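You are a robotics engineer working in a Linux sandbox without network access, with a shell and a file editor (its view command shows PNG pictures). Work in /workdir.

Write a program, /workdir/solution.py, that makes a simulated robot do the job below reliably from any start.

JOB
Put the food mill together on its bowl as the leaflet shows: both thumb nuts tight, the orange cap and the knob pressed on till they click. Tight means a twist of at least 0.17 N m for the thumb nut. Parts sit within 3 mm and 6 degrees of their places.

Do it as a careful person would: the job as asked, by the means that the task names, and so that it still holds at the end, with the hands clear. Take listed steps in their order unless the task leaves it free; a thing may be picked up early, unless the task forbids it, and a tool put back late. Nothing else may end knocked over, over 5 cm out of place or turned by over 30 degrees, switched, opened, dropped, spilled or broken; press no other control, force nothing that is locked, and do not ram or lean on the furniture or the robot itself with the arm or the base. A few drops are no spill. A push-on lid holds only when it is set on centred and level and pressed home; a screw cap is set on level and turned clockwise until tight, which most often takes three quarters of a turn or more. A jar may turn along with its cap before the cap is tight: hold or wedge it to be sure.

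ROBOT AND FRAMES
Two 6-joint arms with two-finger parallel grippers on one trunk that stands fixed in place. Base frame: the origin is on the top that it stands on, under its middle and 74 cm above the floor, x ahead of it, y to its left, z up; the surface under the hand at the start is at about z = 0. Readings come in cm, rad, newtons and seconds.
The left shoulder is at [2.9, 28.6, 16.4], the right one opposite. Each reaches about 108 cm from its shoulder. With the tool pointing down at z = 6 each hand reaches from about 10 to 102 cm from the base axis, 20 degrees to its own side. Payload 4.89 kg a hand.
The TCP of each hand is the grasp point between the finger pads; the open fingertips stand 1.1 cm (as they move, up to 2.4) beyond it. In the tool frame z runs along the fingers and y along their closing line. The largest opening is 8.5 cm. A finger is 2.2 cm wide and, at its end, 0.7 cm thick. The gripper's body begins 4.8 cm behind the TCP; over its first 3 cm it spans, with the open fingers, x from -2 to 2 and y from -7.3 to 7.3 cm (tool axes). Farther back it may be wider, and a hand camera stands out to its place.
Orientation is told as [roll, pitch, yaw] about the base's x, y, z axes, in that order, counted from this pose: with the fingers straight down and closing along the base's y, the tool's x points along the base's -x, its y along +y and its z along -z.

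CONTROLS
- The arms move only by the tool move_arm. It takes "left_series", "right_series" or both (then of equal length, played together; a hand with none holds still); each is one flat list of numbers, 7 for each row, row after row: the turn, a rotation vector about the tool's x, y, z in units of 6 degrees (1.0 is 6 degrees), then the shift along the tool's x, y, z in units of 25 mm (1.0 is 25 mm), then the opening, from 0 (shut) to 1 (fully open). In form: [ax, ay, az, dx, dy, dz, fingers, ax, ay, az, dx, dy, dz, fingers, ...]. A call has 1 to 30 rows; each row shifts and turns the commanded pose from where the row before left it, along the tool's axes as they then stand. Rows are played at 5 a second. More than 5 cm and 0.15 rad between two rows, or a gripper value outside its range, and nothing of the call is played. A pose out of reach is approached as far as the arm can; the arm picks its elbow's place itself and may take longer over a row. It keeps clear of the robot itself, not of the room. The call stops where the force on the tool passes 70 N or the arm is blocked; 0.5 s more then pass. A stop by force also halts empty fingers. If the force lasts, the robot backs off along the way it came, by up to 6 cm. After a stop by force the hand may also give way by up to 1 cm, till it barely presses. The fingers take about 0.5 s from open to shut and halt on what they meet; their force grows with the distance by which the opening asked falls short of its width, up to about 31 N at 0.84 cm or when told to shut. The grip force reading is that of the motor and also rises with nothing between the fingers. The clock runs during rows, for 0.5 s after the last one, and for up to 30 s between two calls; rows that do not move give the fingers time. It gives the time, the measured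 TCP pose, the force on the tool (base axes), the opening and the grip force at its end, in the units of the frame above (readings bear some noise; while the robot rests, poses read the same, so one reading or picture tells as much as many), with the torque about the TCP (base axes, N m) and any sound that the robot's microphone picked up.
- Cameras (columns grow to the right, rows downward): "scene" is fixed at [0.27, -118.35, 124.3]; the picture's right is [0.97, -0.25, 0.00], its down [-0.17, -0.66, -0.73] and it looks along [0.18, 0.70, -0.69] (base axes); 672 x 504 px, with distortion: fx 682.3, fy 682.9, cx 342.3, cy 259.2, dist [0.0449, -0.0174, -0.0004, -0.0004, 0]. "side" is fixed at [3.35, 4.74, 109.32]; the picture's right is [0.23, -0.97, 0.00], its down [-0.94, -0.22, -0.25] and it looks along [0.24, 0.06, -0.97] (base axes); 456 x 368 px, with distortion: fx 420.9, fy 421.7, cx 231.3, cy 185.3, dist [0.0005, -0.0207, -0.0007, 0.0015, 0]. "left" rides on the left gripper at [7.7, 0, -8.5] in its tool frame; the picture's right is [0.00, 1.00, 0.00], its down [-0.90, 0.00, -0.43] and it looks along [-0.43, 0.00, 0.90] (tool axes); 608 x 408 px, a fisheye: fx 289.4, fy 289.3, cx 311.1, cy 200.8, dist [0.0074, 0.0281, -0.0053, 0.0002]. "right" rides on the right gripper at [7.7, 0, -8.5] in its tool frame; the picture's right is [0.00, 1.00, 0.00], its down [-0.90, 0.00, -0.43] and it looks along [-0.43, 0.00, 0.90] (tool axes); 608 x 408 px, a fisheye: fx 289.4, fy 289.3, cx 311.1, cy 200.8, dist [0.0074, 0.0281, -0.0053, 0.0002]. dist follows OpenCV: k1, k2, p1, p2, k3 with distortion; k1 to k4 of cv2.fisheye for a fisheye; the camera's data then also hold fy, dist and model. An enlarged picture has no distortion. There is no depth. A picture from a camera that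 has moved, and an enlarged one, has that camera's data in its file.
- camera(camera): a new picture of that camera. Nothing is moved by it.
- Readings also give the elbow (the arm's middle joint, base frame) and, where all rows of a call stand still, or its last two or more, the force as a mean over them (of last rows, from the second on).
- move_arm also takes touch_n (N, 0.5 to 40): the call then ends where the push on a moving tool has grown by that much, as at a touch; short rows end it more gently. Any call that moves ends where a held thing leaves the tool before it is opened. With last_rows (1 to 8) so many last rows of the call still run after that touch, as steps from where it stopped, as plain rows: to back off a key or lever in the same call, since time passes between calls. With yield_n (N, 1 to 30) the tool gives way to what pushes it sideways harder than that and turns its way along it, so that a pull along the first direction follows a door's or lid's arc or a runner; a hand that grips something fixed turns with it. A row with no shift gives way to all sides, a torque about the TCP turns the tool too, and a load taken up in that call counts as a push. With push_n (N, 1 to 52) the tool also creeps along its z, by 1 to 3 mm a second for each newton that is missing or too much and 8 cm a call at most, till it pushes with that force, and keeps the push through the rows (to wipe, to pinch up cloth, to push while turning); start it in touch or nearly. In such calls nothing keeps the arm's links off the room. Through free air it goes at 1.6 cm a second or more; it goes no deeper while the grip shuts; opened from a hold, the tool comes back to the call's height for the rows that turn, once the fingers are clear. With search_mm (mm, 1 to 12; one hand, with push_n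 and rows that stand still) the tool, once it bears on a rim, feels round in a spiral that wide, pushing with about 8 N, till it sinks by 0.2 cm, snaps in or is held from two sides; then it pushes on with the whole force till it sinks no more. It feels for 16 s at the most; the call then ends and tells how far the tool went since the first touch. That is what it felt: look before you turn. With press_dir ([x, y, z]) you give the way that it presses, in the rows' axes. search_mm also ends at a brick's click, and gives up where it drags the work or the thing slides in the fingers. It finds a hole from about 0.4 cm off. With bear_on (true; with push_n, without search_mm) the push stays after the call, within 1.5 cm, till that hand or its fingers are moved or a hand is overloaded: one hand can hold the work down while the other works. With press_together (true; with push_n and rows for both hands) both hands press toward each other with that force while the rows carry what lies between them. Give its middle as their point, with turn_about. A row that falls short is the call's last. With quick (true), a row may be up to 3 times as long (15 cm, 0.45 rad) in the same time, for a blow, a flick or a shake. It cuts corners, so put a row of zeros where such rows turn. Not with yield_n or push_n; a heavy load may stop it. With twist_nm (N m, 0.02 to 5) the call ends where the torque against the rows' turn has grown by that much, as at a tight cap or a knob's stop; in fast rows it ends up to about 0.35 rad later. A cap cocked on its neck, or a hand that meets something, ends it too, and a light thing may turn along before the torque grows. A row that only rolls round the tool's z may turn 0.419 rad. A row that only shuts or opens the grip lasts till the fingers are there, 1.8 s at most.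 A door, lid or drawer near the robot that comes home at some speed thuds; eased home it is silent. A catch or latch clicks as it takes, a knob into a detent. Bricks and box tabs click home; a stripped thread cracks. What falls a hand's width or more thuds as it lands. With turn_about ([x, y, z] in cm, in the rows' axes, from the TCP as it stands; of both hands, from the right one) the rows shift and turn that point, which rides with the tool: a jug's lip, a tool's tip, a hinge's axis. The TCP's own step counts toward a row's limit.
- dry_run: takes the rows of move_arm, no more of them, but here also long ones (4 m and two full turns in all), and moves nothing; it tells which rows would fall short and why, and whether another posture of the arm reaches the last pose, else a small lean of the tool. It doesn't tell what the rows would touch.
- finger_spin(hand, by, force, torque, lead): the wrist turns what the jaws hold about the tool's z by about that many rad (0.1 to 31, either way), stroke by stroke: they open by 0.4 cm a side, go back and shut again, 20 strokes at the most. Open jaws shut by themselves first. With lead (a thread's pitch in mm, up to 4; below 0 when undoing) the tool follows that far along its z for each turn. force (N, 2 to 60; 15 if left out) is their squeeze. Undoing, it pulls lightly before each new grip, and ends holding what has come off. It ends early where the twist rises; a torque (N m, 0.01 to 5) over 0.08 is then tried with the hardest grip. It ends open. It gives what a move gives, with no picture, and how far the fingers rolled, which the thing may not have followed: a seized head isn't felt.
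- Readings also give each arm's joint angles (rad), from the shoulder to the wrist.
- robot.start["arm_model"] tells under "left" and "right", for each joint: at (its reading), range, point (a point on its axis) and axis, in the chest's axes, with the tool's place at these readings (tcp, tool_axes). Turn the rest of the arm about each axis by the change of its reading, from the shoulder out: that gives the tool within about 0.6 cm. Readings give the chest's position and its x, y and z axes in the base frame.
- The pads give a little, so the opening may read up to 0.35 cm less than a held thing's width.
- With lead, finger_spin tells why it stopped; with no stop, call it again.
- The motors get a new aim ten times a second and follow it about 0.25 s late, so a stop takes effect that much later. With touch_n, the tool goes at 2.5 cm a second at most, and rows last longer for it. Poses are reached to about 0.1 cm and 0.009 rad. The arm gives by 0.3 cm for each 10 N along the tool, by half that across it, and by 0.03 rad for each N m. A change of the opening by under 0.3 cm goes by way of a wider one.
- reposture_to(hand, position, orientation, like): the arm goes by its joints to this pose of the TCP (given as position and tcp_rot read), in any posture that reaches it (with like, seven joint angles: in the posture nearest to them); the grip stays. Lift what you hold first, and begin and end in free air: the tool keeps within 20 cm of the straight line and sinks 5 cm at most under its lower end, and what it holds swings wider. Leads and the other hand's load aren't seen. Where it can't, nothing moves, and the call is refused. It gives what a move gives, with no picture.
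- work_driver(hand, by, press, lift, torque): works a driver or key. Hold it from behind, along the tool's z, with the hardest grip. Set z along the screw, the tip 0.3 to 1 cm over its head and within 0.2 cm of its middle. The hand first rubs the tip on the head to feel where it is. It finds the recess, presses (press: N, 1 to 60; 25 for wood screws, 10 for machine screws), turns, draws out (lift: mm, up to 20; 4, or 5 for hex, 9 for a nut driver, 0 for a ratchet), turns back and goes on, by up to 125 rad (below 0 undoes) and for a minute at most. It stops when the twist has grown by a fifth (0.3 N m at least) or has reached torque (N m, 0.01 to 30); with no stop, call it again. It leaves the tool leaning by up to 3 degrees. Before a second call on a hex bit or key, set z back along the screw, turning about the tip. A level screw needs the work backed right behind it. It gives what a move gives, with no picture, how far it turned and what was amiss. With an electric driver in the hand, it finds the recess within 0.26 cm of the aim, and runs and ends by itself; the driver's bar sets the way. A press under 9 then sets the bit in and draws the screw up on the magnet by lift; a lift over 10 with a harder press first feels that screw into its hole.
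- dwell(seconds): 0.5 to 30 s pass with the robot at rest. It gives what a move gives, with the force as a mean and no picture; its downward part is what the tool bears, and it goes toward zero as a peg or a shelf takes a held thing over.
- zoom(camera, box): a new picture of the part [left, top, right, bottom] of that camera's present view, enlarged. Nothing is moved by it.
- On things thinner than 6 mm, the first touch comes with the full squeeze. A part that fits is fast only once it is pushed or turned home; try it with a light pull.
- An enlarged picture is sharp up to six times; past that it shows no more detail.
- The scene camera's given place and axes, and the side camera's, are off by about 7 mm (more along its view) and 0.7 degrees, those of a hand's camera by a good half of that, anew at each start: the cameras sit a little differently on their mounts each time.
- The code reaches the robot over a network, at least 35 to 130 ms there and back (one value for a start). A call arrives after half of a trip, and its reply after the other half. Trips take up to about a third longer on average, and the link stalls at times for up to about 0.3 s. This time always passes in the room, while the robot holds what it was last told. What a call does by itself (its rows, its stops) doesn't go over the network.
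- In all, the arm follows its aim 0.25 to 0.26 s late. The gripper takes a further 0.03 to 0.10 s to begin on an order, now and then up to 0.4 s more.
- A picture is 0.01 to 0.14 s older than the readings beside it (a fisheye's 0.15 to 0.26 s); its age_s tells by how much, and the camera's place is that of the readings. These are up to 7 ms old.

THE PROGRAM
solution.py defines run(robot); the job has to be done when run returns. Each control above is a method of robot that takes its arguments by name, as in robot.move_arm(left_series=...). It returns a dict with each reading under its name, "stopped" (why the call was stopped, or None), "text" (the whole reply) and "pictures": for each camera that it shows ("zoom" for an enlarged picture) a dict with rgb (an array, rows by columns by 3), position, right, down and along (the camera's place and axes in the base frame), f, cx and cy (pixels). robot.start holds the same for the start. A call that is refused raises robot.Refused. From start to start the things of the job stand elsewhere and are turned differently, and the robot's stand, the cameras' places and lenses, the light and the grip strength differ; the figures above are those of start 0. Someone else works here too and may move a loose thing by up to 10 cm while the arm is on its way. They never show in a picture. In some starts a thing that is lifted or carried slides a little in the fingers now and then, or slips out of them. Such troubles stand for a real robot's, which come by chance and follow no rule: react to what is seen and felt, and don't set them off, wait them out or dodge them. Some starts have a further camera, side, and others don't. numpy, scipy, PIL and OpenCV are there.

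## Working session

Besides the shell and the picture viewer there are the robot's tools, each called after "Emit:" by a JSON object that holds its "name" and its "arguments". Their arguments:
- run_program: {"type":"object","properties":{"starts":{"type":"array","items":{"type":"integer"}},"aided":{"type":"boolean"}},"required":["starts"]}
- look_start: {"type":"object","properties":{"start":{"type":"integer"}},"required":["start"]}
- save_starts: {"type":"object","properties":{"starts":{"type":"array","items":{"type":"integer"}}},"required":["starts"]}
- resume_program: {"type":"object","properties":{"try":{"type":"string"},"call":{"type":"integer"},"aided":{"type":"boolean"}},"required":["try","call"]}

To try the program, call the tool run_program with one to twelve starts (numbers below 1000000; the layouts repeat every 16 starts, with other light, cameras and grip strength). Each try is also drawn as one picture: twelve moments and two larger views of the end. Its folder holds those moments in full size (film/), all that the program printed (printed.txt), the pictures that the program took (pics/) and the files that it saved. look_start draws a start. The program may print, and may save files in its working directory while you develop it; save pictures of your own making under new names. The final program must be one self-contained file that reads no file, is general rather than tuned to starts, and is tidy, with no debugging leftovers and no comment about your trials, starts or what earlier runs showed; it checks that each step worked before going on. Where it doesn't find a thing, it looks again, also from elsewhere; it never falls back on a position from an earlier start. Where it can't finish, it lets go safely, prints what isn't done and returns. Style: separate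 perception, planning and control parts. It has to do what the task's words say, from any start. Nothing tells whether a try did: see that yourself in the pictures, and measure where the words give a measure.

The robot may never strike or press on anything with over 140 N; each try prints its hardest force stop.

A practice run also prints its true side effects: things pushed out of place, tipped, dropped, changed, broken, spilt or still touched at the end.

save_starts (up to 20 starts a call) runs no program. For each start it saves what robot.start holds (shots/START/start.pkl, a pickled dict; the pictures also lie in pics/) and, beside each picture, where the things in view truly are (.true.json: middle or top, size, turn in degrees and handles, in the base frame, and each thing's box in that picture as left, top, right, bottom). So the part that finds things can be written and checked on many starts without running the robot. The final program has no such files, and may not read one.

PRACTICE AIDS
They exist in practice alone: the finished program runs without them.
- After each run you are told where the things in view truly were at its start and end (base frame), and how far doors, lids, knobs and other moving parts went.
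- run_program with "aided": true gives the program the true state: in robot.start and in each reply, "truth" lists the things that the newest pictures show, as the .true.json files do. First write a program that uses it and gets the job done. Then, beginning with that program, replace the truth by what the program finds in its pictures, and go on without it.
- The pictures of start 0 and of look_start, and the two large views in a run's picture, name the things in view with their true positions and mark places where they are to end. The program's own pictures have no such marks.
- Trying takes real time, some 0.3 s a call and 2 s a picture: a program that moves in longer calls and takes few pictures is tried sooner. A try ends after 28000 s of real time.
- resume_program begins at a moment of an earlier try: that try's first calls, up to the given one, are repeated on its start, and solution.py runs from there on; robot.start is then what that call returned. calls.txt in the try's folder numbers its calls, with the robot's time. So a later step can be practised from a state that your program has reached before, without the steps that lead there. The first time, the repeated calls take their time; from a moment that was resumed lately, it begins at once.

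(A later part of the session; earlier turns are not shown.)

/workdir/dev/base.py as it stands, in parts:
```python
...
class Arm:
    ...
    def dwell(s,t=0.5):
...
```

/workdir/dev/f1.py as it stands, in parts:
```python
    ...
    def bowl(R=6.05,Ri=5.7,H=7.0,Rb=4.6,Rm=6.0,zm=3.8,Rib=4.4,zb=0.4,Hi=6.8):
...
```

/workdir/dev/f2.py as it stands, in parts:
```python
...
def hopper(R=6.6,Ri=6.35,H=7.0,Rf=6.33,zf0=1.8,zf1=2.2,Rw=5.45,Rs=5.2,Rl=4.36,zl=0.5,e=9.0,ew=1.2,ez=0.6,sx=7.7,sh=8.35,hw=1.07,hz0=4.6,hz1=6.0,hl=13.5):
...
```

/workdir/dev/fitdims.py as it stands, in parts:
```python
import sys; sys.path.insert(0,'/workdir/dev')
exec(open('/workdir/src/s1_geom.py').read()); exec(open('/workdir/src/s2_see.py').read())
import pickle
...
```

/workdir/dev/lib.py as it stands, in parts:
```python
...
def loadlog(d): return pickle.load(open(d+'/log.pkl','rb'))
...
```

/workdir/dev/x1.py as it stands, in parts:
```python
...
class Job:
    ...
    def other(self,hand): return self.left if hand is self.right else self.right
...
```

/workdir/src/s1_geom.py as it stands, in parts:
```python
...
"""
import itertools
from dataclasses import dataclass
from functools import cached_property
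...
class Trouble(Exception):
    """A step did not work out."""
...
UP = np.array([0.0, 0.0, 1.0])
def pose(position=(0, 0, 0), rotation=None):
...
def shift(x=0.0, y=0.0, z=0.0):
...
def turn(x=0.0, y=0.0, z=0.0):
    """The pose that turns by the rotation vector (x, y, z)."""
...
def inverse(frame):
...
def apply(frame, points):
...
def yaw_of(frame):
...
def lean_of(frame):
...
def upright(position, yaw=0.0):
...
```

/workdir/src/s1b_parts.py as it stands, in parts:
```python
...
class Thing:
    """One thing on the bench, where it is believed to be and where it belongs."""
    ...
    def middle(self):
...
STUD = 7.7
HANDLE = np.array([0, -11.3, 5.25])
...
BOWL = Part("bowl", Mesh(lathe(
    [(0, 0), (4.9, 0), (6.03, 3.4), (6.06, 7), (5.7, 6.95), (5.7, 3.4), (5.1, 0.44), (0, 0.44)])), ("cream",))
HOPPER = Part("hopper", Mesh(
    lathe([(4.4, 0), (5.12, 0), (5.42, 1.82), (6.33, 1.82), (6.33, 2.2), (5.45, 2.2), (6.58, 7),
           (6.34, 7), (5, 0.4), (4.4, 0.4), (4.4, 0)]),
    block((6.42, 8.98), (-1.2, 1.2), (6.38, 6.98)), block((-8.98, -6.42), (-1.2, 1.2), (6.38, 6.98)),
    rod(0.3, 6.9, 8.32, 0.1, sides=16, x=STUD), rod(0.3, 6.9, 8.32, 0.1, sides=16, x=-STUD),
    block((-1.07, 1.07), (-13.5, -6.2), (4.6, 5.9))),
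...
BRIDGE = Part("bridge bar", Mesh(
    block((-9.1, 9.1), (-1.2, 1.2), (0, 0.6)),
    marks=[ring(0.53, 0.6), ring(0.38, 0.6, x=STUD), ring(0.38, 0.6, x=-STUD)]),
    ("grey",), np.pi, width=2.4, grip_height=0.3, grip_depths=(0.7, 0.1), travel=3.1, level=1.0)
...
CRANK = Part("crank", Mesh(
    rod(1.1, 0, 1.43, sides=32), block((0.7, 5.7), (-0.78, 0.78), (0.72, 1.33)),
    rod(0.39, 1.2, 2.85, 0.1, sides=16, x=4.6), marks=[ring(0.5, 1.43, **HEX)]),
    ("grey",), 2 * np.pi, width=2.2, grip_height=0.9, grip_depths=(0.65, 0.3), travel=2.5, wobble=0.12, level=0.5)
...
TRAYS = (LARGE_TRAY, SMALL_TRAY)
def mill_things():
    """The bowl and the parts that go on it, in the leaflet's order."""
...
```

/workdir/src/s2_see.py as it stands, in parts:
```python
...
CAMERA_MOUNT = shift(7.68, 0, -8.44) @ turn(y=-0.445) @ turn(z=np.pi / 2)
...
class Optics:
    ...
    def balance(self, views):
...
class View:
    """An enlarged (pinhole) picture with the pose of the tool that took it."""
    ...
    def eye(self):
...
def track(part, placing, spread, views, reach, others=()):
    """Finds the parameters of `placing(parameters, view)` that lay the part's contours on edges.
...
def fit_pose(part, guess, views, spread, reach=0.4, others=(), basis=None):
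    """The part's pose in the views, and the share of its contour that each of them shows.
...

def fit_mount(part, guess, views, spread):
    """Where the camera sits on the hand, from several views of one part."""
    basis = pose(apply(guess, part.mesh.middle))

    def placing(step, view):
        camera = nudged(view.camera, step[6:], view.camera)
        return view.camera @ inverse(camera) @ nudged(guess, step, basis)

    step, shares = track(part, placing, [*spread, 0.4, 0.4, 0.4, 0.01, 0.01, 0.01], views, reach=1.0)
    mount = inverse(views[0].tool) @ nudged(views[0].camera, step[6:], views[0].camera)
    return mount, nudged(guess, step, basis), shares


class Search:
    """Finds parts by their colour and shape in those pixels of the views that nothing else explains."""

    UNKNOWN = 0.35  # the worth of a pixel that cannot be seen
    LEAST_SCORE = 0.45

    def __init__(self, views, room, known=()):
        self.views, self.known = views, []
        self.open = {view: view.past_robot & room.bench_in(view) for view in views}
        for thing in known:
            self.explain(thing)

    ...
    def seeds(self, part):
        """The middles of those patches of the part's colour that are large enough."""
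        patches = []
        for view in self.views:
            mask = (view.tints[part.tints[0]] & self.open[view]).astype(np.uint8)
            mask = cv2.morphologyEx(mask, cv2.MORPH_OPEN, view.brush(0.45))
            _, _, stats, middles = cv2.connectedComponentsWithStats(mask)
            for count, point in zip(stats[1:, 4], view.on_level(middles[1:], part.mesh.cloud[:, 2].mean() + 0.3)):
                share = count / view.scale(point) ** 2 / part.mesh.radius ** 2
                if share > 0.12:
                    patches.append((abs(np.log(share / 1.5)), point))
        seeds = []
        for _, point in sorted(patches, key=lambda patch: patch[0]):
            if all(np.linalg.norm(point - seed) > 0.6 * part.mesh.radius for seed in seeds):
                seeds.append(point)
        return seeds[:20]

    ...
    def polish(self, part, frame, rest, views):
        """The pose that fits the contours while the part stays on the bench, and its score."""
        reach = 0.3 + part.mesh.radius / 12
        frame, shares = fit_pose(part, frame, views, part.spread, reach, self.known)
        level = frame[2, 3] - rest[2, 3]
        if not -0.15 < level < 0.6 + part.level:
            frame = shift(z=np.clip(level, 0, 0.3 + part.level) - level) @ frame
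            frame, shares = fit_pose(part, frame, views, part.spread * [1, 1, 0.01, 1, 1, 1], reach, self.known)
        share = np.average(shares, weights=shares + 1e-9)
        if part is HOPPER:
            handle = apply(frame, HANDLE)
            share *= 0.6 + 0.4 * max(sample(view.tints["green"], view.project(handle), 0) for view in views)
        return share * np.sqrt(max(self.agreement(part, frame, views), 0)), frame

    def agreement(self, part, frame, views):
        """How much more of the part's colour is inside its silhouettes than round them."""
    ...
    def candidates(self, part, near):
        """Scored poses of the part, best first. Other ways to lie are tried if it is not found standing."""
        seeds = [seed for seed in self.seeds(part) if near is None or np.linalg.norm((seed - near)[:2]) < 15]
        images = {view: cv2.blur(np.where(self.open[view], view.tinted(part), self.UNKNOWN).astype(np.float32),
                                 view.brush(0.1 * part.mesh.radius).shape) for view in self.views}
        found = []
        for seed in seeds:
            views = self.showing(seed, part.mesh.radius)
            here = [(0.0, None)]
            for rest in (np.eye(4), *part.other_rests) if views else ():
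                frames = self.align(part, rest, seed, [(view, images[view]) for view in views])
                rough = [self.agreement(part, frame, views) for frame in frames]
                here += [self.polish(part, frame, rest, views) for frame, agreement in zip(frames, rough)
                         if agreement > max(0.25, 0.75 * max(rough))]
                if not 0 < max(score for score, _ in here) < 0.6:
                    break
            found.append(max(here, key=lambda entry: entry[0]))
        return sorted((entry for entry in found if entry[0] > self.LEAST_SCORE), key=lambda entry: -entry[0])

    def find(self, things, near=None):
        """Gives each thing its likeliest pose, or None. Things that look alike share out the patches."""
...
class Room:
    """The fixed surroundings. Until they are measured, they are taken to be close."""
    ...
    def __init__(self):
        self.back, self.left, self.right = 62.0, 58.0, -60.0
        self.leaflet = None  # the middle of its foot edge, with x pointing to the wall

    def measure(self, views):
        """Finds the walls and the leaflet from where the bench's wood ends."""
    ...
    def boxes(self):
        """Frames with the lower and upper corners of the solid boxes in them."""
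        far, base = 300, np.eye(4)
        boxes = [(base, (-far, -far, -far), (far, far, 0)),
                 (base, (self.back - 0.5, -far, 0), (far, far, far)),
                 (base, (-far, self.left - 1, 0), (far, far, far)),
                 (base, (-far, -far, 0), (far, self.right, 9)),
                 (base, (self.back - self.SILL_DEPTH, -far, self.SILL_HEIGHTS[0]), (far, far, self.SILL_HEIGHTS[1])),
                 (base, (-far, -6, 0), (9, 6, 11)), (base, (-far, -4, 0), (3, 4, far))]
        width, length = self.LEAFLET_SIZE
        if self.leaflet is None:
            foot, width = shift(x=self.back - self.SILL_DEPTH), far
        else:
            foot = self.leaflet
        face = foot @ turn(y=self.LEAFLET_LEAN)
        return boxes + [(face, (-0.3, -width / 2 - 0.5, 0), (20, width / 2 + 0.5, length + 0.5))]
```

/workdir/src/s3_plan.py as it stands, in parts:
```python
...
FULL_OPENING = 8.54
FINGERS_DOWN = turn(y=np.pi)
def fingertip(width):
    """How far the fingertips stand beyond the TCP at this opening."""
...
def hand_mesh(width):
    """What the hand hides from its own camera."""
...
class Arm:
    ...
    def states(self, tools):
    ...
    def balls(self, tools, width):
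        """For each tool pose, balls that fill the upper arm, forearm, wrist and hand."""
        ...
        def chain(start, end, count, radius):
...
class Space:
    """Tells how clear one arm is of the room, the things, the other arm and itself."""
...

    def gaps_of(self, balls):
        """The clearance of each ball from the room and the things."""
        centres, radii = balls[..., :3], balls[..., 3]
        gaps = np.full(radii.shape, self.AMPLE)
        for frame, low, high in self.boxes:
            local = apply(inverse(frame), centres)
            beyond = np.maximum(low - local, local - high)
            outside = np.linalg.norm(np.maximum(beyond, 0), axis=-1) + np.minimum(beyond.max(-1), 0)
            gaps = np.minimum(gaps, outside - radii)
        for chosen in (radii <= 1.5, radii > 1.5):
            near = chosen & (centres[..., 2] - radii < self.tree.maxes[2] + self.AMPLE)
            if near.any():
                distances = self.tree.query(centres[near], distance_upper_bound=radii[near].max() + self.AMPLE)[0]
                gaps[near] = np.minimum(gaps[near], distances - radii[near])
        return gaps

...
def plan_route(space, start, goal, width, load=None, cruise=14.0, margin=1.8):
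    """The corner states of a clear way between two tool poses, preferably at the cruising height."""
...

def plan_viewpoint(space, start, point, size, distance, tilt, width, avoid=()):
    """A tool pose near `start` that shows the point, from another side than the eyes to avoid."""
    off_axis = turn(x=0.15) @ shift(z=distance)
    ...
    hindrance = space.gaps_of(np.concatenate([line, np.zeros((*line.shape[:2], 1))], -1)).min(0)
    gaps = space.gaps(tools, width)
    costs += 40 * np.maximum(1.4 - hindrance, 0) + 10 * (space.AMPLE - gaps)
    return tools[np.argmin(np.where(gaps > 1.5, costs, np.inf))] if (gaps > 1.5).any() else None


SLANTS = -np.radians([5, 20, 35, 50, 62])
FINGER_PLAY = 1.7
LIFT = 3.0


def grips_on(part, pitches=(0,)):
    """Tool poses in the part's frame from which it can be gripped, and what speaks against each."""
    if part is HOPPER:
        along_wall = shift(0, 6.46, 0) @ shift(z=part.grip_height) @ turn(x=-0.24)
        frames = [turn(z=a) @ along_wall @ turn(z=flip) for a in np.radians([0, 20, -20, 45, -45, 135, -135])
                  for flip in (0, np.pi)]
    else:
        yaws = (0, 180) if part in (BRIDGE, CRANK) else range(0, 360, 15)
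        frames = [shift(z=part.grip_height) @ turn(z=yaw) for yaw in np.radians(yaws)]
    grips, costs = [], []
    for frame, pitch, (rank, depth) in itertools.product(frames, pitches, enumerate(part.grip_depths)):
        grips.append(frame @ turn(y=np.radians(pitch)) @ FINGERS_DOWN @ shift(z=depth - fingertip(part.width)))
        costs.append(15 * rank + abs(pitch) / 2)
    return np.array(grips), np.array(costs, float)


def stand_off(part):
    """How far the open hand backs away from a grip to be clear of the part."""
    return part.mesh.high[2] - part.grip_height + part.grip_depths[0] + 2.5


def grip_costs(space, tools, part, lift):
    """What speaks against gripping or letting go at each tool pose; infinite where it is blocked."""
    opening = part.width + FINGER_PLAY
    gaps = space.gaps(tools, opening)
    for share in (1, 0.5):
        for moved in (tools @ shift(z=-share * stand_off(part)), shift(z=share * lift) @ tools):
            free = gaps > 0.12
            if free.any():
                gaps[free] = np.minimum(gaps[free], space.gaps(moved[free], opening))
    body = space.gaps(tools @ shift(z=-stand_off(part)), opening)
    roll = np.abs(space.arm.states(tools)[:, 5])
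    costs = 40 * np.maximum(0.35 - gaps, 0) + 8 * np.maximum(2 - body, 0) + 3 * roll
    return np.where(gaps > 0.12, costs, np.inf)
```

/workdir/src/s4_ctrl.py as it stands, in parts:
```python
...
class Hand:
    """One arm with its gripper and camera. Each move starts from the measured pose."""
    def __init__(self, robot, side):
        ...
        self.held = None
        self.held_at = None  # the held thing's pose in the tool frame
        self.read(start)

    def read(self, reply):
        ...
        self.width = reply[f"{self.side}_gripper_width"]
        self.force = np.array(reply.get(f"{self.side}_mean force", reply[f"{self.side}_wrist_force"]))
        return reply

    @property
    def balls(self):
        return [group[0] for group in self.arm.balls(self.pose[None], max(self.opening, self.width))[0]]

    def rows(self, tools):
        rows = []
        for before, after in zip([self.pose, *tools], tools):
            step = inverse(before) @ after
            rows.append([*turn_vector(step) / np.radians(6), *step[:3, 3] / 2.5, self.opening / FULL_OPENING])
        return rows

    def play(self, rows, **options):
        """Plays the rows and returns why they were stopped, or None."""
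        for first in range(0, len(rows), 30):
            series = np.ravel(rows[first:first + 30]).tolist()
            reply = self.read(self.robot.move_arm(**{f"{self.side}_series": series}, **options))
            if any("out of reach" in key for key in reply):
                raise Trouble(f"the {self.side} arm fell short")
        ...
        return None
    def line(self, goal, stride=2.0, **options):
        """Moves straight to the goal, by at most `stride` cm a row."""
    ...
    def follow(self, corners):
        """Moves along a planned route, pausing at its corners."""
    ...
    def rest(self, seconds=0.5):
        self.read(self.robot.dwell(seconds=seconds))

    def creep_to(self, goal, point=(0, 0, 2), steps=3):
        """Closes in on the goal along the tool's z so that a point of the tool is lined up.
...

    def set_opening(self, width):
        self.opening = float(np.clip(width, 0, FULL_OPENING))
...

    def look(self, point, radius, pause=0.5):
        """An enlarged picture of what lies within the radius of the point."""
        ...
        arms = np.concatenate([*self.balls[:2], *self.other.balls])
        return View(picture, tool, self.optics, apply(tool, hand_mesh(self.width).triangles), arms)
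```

```bash
cd /workdir && python3 - <<'E'
p='src/s2_see.py'; s=open(p).read()
# rests other than standing are a little less likely; seated things are looked for at their own level
s=s.replace('''        return share * np.sqrt(max(self.agreement(part, frame, views), 0)), frame
''','''        likelihood = 1.0 if lean_of(rest) < 0.1 else 0.85
        return likelihood * share * np.sqrt(max(self.agreement(part, frame, views), 0)), frame
''')
s=s.replace('def __init__(self, views, room, known=()):\n        self.views, self.known = views, []','def __init__(self, views, room, known=(), floor=0.0):\n        self.views, self.known, self.floor = views, [], floor')
s=s.replace('part.mesh.cloud[:, 2].mean() + 0.3)','part.mesh.cloud[:, 2].mean() + self.floor + part.level)')
s=s.replace("for rest in (np.eye(4), *part.other_rests) if views else ():\n","for rest in (np.eye(4), *part.other_rests) if views else ():\n                rest = shift(z=self.floor) @ rest\n")
s=s.replace('''        self.leaflet = None  # the middle''','''        self.clutter = 10.0  # how high things that are not yet found may stand
        self.leaflet = None  # the middle''').replace("(base, (-far, -far, -far), (far, far, 0)),","(base, (-far, -far, -far), (far, far, self.clutter)),")
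old=s[s.index('def fit_mount('):s.index('class Search:')]
new='''def fit_best(part, guesses, views, spread, enough=0.7, **options):
    """The best of the fits from several guesses, the likeliest first, and its mean share."""
    best = None, -1.0
    for guess in guesses:
        frame, shares = fit_pose(part, guess, views, spread, **options)
        if shares.mean() > best[1] + 0.03:
            best = frame, shares.mean()
        if best[1] > enough:
            break
    return best


def fit_mount(bowl, views):
    """Where the camera sits on the hand, where the bowl stands, and the share of its contour found."""
    def mount_at(step):
        return CAMERA_MOUNT @ shift(*step[:3]) @ turn(*step[3:6])

    best = None, None, -1.0
    for first in np.array([(0, 0, 0), *np.diag([0.5, 0.5, 0.7])[::-1], *np.diag([-0.5, -0.5, -0.7])[::-1]]):
        offset = np.pad(first, (0, 3))

        def placing(step, view):
            camera = view.tool @ mount_at(offset + step[:6])
            return view.camera @ inverse(camera) @ shift(*step[6:]) @ bowl

        step, shares = track(BOWL, placing, [0.4, 0.4, 0.4, 0.01, 0.01, 0.01, 1, 1, 0.02], views, reach=1.0)
        if shares.mean() > best[2]:
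            best = mount_at(offset + step[:6]), shift(*step[6:]) @ bowl, shares.mean()
        if best[2] > 0.7:
            break
    return best


'''
s=s.replace(old,new)
open(p,'w').write(s)

p='src/s3_plan.py'; s=open(p).read()
old=s[s.index('SLANTS = '):]
new='''FINGER_PLAY = 1.7
LIFT = 3.0


def grips_on(part, pitches):
    """Tool poses in the part's frame, by side and by style of grip, and what speaks against each style."""
    if part is HOPPER:
        along_wall = shift(0, 6.46, part.grip_height) @ turn(x=-0.24)
        sides = [turn(z=a) @ along_wall @ turn(z=flip) for a in np.radians([0, 20, -20, 45, -45, 135, -135])
                 for flip in (0, np.pi)]
    else:
        yaws = (0, 180) if part in (BRIDGE, CRANK) else range(0, 360, 15)
        sides = [shift(z=part.grip_height) @ turn(z=yaw) for yaw in np.radians(yaws)]
    styles = list(itertools.product(pitches, enumerate(part.grip_depths)))
    grips = [[side @ turn(y=np.radians(pitch)) @ FINGERS_DOWN @ shift(z=depth - fingertip(part.width))
              for pitch, (_, depth) in styles] for side in sides]
    return np.array(grips), np.array([15 * rank + abs(pitch) / 2 for pitch, (rank, _) in styles])


def stand_off(part):
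    """How far the open hand backs away from a grip to be clear of the part."""
    return part.mesh.high[2] - part.grip_height + part.grip_depths[0] + 2.5


def grip_costs(space, tools, part, lift):
    """What speaks against gripping or letting go at each tool pose; infinite where it is blocked."""
    shape, tools = tools.shape[:-2], tools.reshape(-1, 4, 4)
    opening = part.width + FINGER_PLAY
    backed = tools @ shift(z=-stand_off(part))
    gaps = np.full(len(tools), np.inf)
    for moved in (tools, backed, shift(z=lift) @ tools, tools @ shift(z=-stand_off(part) / 2), shift(z=lift / 2) @ tools):
        free = gaps > 0.12
        if free.any():
            gaps[free] = np.minimum(gaps[free], space.gaps(moved[free], opening))
    free = gaps > 0.12
    costs = np.full(len(tools), np.inf)
    if free.any():
        body = space.gaps(backed[free], opening)
        roll = np.abs(space.arm.states(tools[free])[:, 5])
        costs[free] = 40 * np.maximum(0.35 - gaps[free], 0) + 8 * np.maximum(2 - body, 0) + 3 * roll
    return costs.reshape(shape)


@dataclass
class Transfer:
    """A way to bring a thing to a goal."""

    cost: float
    grip: np.ndarray = None  # the tool's pose in the thing's frame
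    goal: np.ndarray = None


def plan_transfer(here, there, thing, goal, pitches):
    """The best grip that suits both the thing's place in one space and the goal in the other."""
    part = thing.part
    grips, style_costs = grips_on(part, pitches)
    taking = grip_costs(here, thing.pose @ grips, part, LIFT) + style_costs
    useful = np.isfinite(taking).any(0)
    if not useful.any():
        return Transfer(np.inf)
    grips, taking = grips[:, useful], taking[:, useful]
    costs = taking[:, None] + grip_costs(there, goal @ grips, part, part.travel + 1)
    if part.period > np.pi:
        costs[~np.eye(len(grips), dtype=bool)] = np.inf
    first, second, style = np.unravel_index(costs.argmin(), costs.shape)
    grip = grips[first, style]
    reach = np.linalg.norm(thing.middle - here.arm.base)
    return Transfer(costs.min() + reach / 4, grip, goal @ grips[second, style] @ inverse(grip))


def free_spots(space, near, radius):
    """Places on the bench with room round them, those near the point first."""
    spots = np.array(list(itertools.product(np.arange(14, 46, 2.0), np.arange(-40, 50, 2.0), [0.0])))
    room = space.tree.query(spots + 5 * UP)[0]
    for height in (0.5, 10):
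        room = np.minimum(room, space.tree.query(spots + height * UP)[0] + height / 5)
    room = np.minimum(room, space.gaps_of(np.column_stack([spots + 10 * UP, np.full(len(spots), 7.0)]))[:] + 7)
    costs = np.linalg.norm(spots - near, axis=1) + 6 * np.maximum(radius + 10 - room, 0)
    chosen = []
    for spot in spots[np.argsort(costs)][room[np.argsort(costs)] > radius + 1.5]:
        if all(np.linalg.norm(spot - other) > 7 for other in chosen):
            chosen.append(spot)
    return chosen[:6]


HANDLE_WIDTH, HANDLE_OPENING, HANDLE_STAND_OFF = 2.2, 5.0, 5.0
HANDLE_GRIPS = np.array([shift(*HANDLE) @ turn(z=way * np.pi / 2) @ turn(y=-way * pitch) @ FINGERS_DOWN
                         @ shift(z=1.4 - fingertip(HANDLE_WIDTH))
                         for pitch in np.radians([45, 30, 60]) for way in (1, -1)])


def plan_hold(holder_space, worker_space, hopper):
    """The grip on the hopper's handle that leaves the other hand most room to spin the nuts, and that room."""
    tools = hopper @ HANDLE_GRIPS
    own = np.minimum(*(holder_space.gaps(moved, HANDLE_OPENING) for moved in (tools, tools @ shift(z=-HANDLE_STAND_OFF))))
    over_nuts = apply(hopper, [(x, 0, z) for x in (STUD, -STUD) for z in (10.3, 13.0)])
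    spinning = worker_space.arm.tools(np.array([[*point, 0, 0, roll] for point in over_nuts for roll in np.linspace(-2.9, 2.9, 13)]))
    rooms = []
    for tool, gap in zip(tools, own):
        holder = np.concatenate(holder_space.arm.balls(tool[None], HANDLE_OPENING)[0], 1)[0]
        rooms.append(min(worker_space.beside(holder).gaps(spinning, 3.6).min(), 0.5) + 0.1 * min(gap, 1) if gap > 0.3 else -np.inf)
    best = np.argmax(np.round(rooms, 2))
    return HANDLE_GRIPS[best], rooms[best]
'''
s=s.replace(old,new)
s=s.replace("def plan_viewpoint(","SLANTS = -np.radians([5, 20, 35, 50, 62])\n\n\ndef plan_viewpoint(")
s=s.replace('''    def gaps_of(self, balls):''','''    def beside(self, other_arm):
        """The same space with the other arm elsewhere."""
        space = copy.copy(self)
        space.other_arm = other_arm
        return space

    def gaps_of(self, balls):''')
s=s.replace('''    return tools[np.argmin(np.where(gaps > 1.5, costs, np.inf))] if (gaps > 1.5).any() else None
''','''    if not (gaps > 1.5).any():
        raise Trouble("there is no room to look from")
    return tools[np.argmin(np.where(gaps > 1.5, costs, np.inf))]
''').replace('def plan_viewpoint(space, start, point, size, distance, tilt, width, avoid=()):','def plan_viewpoint(space, start, point, size, distance, tilt, width, load, avoid):').replace("    gaps = space.gaps(tools, width)\n    costs += 40","    gaps = space.gaps(tools, width, load)\n    costs += 40")
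open(p,'w').write(s)
p='src/s1_geom.py'; s=open(p).read(); s=s.replace('import itertools\n','import copy\nimport itertools\n'); open(p,'w').write(s)

p='src/s4_ctrl.py'; s=open(p).read()
s=s.replace('''        self.held_at = None  # the held thing's pose in the tool frame
''','''        self.held_at = None  # the held thing's pose in the tool frame
        self.sounds = []
''')
s=s.replace('''reply[f"{self.side}_wrist_force"]))
        return reply
''','''reply[f"{self.side}_wrist_force"]))
        self.sounds += [sound for sound in ("snap", "pop") if sound in str(reply.get("heard"))]
        return reply

    @property
    def load(self):
        """Some points of the held thing in the tool frame."""
        if self.held:
            cloud = self.held.part.mesh.cloud
            return apply(self.held_at, cloud[::len(cloud) // 250 + 1])
        return None

    def check_grip(self):
        if self.held and self.width < self.held.part.width / 2:
            thing, self.held = self.held, None
            thing.pose = None
            raise Trouble(f"the {thing.part.name} slipped out of the fingers")
''')
s=s.replace('''            if any("out of reach" in key''','''            self.check_grip()
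            if any("out of reach" in key''')
s=s.replace('''        self.read(self.robot.dwell(seconds=seconds))
''','''        self.read(self.robot.dwell(seconds=seconds))
        self.check_grip()
''')
s=s.replace('''    def set_opening(self, width):''','''    def feel_down(self, depth, touch=3.0, stride=0.3):
        """Goes down by that much at the most, and tells whether something was touched."""
        return bool(self.line(shift(z=-depth) @ self.pose, stride, touch_n=touch))

    def press(self, force, tools=None, **options):
        """Pushes straight down with that force, standing still or going through the tool poses."""
        down = (-UP @ self.pose[:3, :3]).tolist()
        return self.play(self.rows(tools or [self.pose] * 4), push_n=force, press_dir=down, **options)

    def spin(self, by, torque):
        """Turns a nut stroke by stroke. Returns how far, and whether the torque was reached."""
        reply = self.read(self.robot.finger_spin(hand=self.side, by=by, force=15, lead=1.0, torque=torque))
        self.opening = self.width
        return reply["fingers rolled"], "torque asked for" in (reply["stopped"] or "")

    def set_opening(self, width):''')
s=s.replace('''        return View(picture, tool, self.optics, apply(tool, hand_mesh(self.width).triangles), arms)
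''','''        screen = [apply(tool, hand_mesh(self.width).triangles)]
        if self.held and not at_load:
            screen.append(apply(tool @ self.held_at, self.held.part.mesh.triangles))
        return View(picture, tool, self.optics, np.concatenate(screen), arms)
''').replace('def look(self, point, radius, pause=0.5):','def look(self, point, radius, pause=0.5, at_load=False):')
open(p,'w').write(s)
E
cat > src/s5_job.py <<'E'


# =============================================================================
# The job: keeping track of the bench, handling parts and assembling the mill
# =============================================================================

class Bench:
    """What is known of the bench, and the moves and pictures that keep it fresh."""

    SURVEY_X, SURVEY_Z, PARKING_Y = 27.0, 30.0, 37.0
    GOOD_SHARE = 0.45

    def __init__(self, robot):
        self.hands = self.left, self.right = Hand(robot, "left"), Hand(robot, "right")
        self.left.other, self.right.other = self.right, self.left
        self.room = Room()
        self.things = mill_things()
        self.bowl, self.hopper = self.things[:2]
        self.trays = [Thing(part) for part in TRAYS]

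    def standing(self, *but):
        """The things whose place is known and that are in no hand."""
        return [thing for thing in self.things + self.trays
                if thing.pose is not None and thing not in (*but, self.left.held, self.right.held)]

    def space(self, hand, things=None):
        things = self.standing() if things is None else things
        return Space(hand.arm, self.room, things, np.concatenate(hand.other.balls))

    def go(self, hand, goal):
        hand.follow(plan_route(self.space(hand), hand.pose, goal, max(hand.opening, hand.width), hand.load))

    def parking(self, hand):
        return shift(self.SURVEY_X, np.sign(hand.arm.base[1]) * self.PARKING_Y, self.SURVEY_Z) @ FINGERS_DOWN

    def park(self, hand):
        if not np.allclose(hand.pose, self.parking(hand), atol=0.3):
            self.go(hand, self.parking(hand))

    def views_of(self, hand, point, size, tilts, margin=1.0):
        """Goes round the point and yields a picture of it from each slant."""
        eyes = []
        for tilt in tilts:
            self.go(hand, plan_viewpoint(self.space(hand), hand.pose, point, size, 16 + size, tilt,
                                         hand.opening, hand.load, eyes))
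            view = hand.look(point, 1.05 * size + margin)
            eyes.append(view.eye)
            yield view

    def overview(self):
        """Wide pictures of the whole bench, from two places for each hand."""
        views = []
        for hand in self.hands:
            self.park(hand)
        for hand in self.hands:
            if not hand.held:
                hand.set_opening(FULL_OPENING)
            side = np.sign(hand.arm.base[1])
            for y in (side * self.PARKING_Y, side * 12):
                self.go(hand, shift(self.SURVEY_X, y, self.SURVEY_Z) @ FINGERS_DOWN)
                views += [hand.look((19, y, 0), 20), hand.look((44, y, 0), 24, pause=0)]
                if abs(y) > 20:
                    views.append(hand.look((24, y + 22 * side, 0), 22, pause=0))
            self.park(hand)
        return views

    def look_about(self):
        """Yields pairs of slanting pictures of one part of the bench after the other."""
        for x, y in itertools.product((self.room.back - 28, 22), (-28, -4, 20, 44)):
            hand = self.left if y > 0 else self.right
            self.park(hand.other)
            try:
                yield list(self.views_of(hand, np.array([x, y, 0.0]), 14, (0.3, 0.7)))
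            except Trouble:
                continue

    def get_bearings(self):
        """Measures the room, calibrates both cameras on the bowl and finds all things."""
        for hand in self.hands:
            hand.line(shift(x=min(self.SURVEY_X - hand.pose[0, 3], 0)) @ hand.pose, stride=4)
        views = self.overview()
        for hand in self.hands:
            hand.optics.balance([view for view in views if view.optics is hand.optics])
        self.room.measure(views)
        for hand in self.hands:
            self.calibrate(hand, views)
            self.park(hand)
        self.room.measure(views)
        self.take_stock(views)

    def calibrate(self, hand, overview):
        singles = ([view] for view in sorted(overview, key=lambda view: abs(view.eye[1])))
        for views in itertools.chain(singles, self.look_about()):
            if self.bowl.pose is None:
                Search(views[:1], self.room).find([self.bowl])
            if self.bowl.pose is not None:
                self.park(hand.other)
                close = list(self.views_of(hand, self.bowl.middle, BOWL.mesh.radius, (0.2, 0.8, 0.5, 0.8)))
                mount, frame, share = fit_mount(upright([*self.bowl.pose[:2, 3], 0]), close)
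                if share > 0.58:
                    hand.optics.mount, self.bowl.pose = mount, frame
                    return
                self.bowl.pose = None
        raise Trouble("the bowl was not found")

    def take_stock(self, views):
        """Finds all loose things anew, looking again from other places for those that are missing."""
        self.room.clutter = max(self.room.clutter, 0)
        if self.hopper.seated:
            self.find_mill(views)
        mill = [thing for thing in self.things if self.on_mill(thing)]
        loose = [thing for thing in self.things + self.trays if thing not in (*mill, self.left.held, self.right.held)]
        Search(views, self.room, mill).find(loose)
        elsewhere = self.look_about()
        while missing := [thing for thing in loose if thing.pose is None and thing.part not in TRAYS]:
            more = next(elsewhere, None)
            if more is None:
                break
            Search(more, self.room, self.standing()).find(missing)
        self.room.clutter = 0.0
        self.room.right = min(thing.middle[1] - thing.part.mesh.radius for thing in self.standing()) - 9

    def on_mill(self, thing):
        return thing.pose is not None and (thing.pose[2, 3] > 5 or thing is self.bowl and self.hopper.seated)

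    def move_mill(self, hopper_pose):
        """Takes note of where the hopper now is, and with it all that it carries."""
        moved = upright([*hopper_pose[:2, 3], self.hopper.pose[2, 3]], yaw_of(hopper_pose)) @ inverse(self.hopper.pose)
        for thing in self.standing():
            if self.on_mill(thing):
                thing.pose = moved @ thing.pose

    def find_mill(self, views):
        found = Thing(HOPPER)
        Search(views, self.room, floor=self.hopper.pose[2, 3]).find([found])
        if found.pose is not None:
            self.move_mill(found.pose)

    def locate(self, hand, thing):
        """Measures a thing on the bench from close by. Returns the pictures, or None if it has been moved."""
        part = thing.part
        views = list(self.views_of(hand, thing.middle, part.mesh.radius, (0.3, 0.8), margin=1.5))
        found = Thing(part)
        Search(views, self.room, self.standing(thing)).find([found], thing.middle)
        if found.pose is not None and found.score > 0.55 and np.linalg.norm(found.middle - thing.middle) < 2:
            thing.pose = fit_pose(part, found.pose, views, part.spread, others=self.standing(thing))[0]
            return views
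        self.take_stock(views + self.overview())
        return None

    def inspect(self, hand, *things):
        """Measures the mill and these things on it. A thing that is not there loses its pose."""
        wide, close = [], {thing: [] for thing in things}
        for view in self.views_of(hand, apply(self.hopper.pose, (0, 0, 6)), 9.0, (0.35, 0.7), margin=2.0):
            wide.append(view)
            for thing in things:
                close[thing].append(hand.look(thing.middle, thing.part.mesh.radius + 1, pause=0))
        frame, shares = fit_pose(HOPPER, self.hopper.pose, wide, HOPPER.spread, 0.8, self.standing(self.hopper))
        if shares.mean() < self.GOOD_SHARE:
            self.take_stock(self.overview())
            raise Trouble("the mill is not where it was")
        self.move_mill(frame)
        for thing, views in close.items():
            guesses = [shift(z=lift) @ thing.pose for lift in np.arange(0, min(thing.part.travel, 2.5), 0.6)]
            spread = np.maximum(thing.part.spread * 0.5, [0, 0, 0, 0.03, 0.03, 0])
            frame, share = fit_best(thing.part, guesses, views, spread, 0.55, others=self.standing(thing))
            thing.pose = frame if share > 0.35 else None
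            thing.score = share
E
python3 - <<'E'
exec(open('/workdir/dev/lib.py').read())
import os
# sounds and heights around snaps in the earlier experiments
for d in sorted(glob.glob('/workdir/runs/0[12]*_start0'))[-5:]:
    if not os.path.exists(d+'/log.pkl'): continue
    log=loadlog(d)
    for i,(nm,k,r) in enumerate(log):
        if r.get('heard'): print(d[-10:-7],i,nm,{a:b for a,b in k.items() if 'series' not in a and a!='press_dir'},r['heard'],r['right_position'],r['right_gripper_width'],r['right_wrist_force'],[(t['name'][-4:],t['centre'][2],t['tilt']) for t in r.get('truth',[]) if t['name'] in('shaft cap','crank knob')])
E
```

```text
019 37 move_arm {'push_n': 14} snap [27.69, 8.57, 17.01] 1.81 [1.0, 1.0, 12.9] [(' cap', 15.1, 1), ('knob', 1.7, 0)]
019 43 move_arm {} pop [27.75, 8.61, 16.75] 2.95 [-0.5, 0.4, 0.3] [(' cap', 15.2, 0), ('knob', 1.7, 0)]
019 82 move_arm {'push_n': 36} snap [22.9, 8.6, 16.21] 2.39 [-3.7, -4.3, 34.4] [(' cap', 15.2, 2), ('knob', 15.4, 4)]
020 7 move_arm {'touch_n': 3} snap [27.89, 8.91, 18.29] 0.0 [-0.6, 0.0, 0.2] [(' cap', 15.1, 0), ('knob', 1.7, 0)]
020 62 move_arm {'push_n': 9} pop [23.24, 9.07, 19.52] 0.01 [-2.4, 0.3, 7.6] [(' cap', 15.1, 5), ('knob', 15.5, 0)]
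021 5 move_arm {'push_n': 4} snap [22.72, 8.86, 19.53] 0.0 [-0.4, -0.2, 2.2] [(' cap', 15.1, 2), ('knob', 15.5, 6)]
022 7 move_arm {'push_n': 1.5} snap [22.87, 8.84, 19.65] 0.0 [-0.8, 0.3, 2.7] [(' cap', 15.1, 1), ('knob', 15.6, 4)]
022 47 move_arm {'push_n': 18} pop [22.89, 8.95, 19.45] 0.0 [-4.6, -0.5, 16.8] [(' cap', 15.1, 5), ('knob', 15.4, 7)]
```

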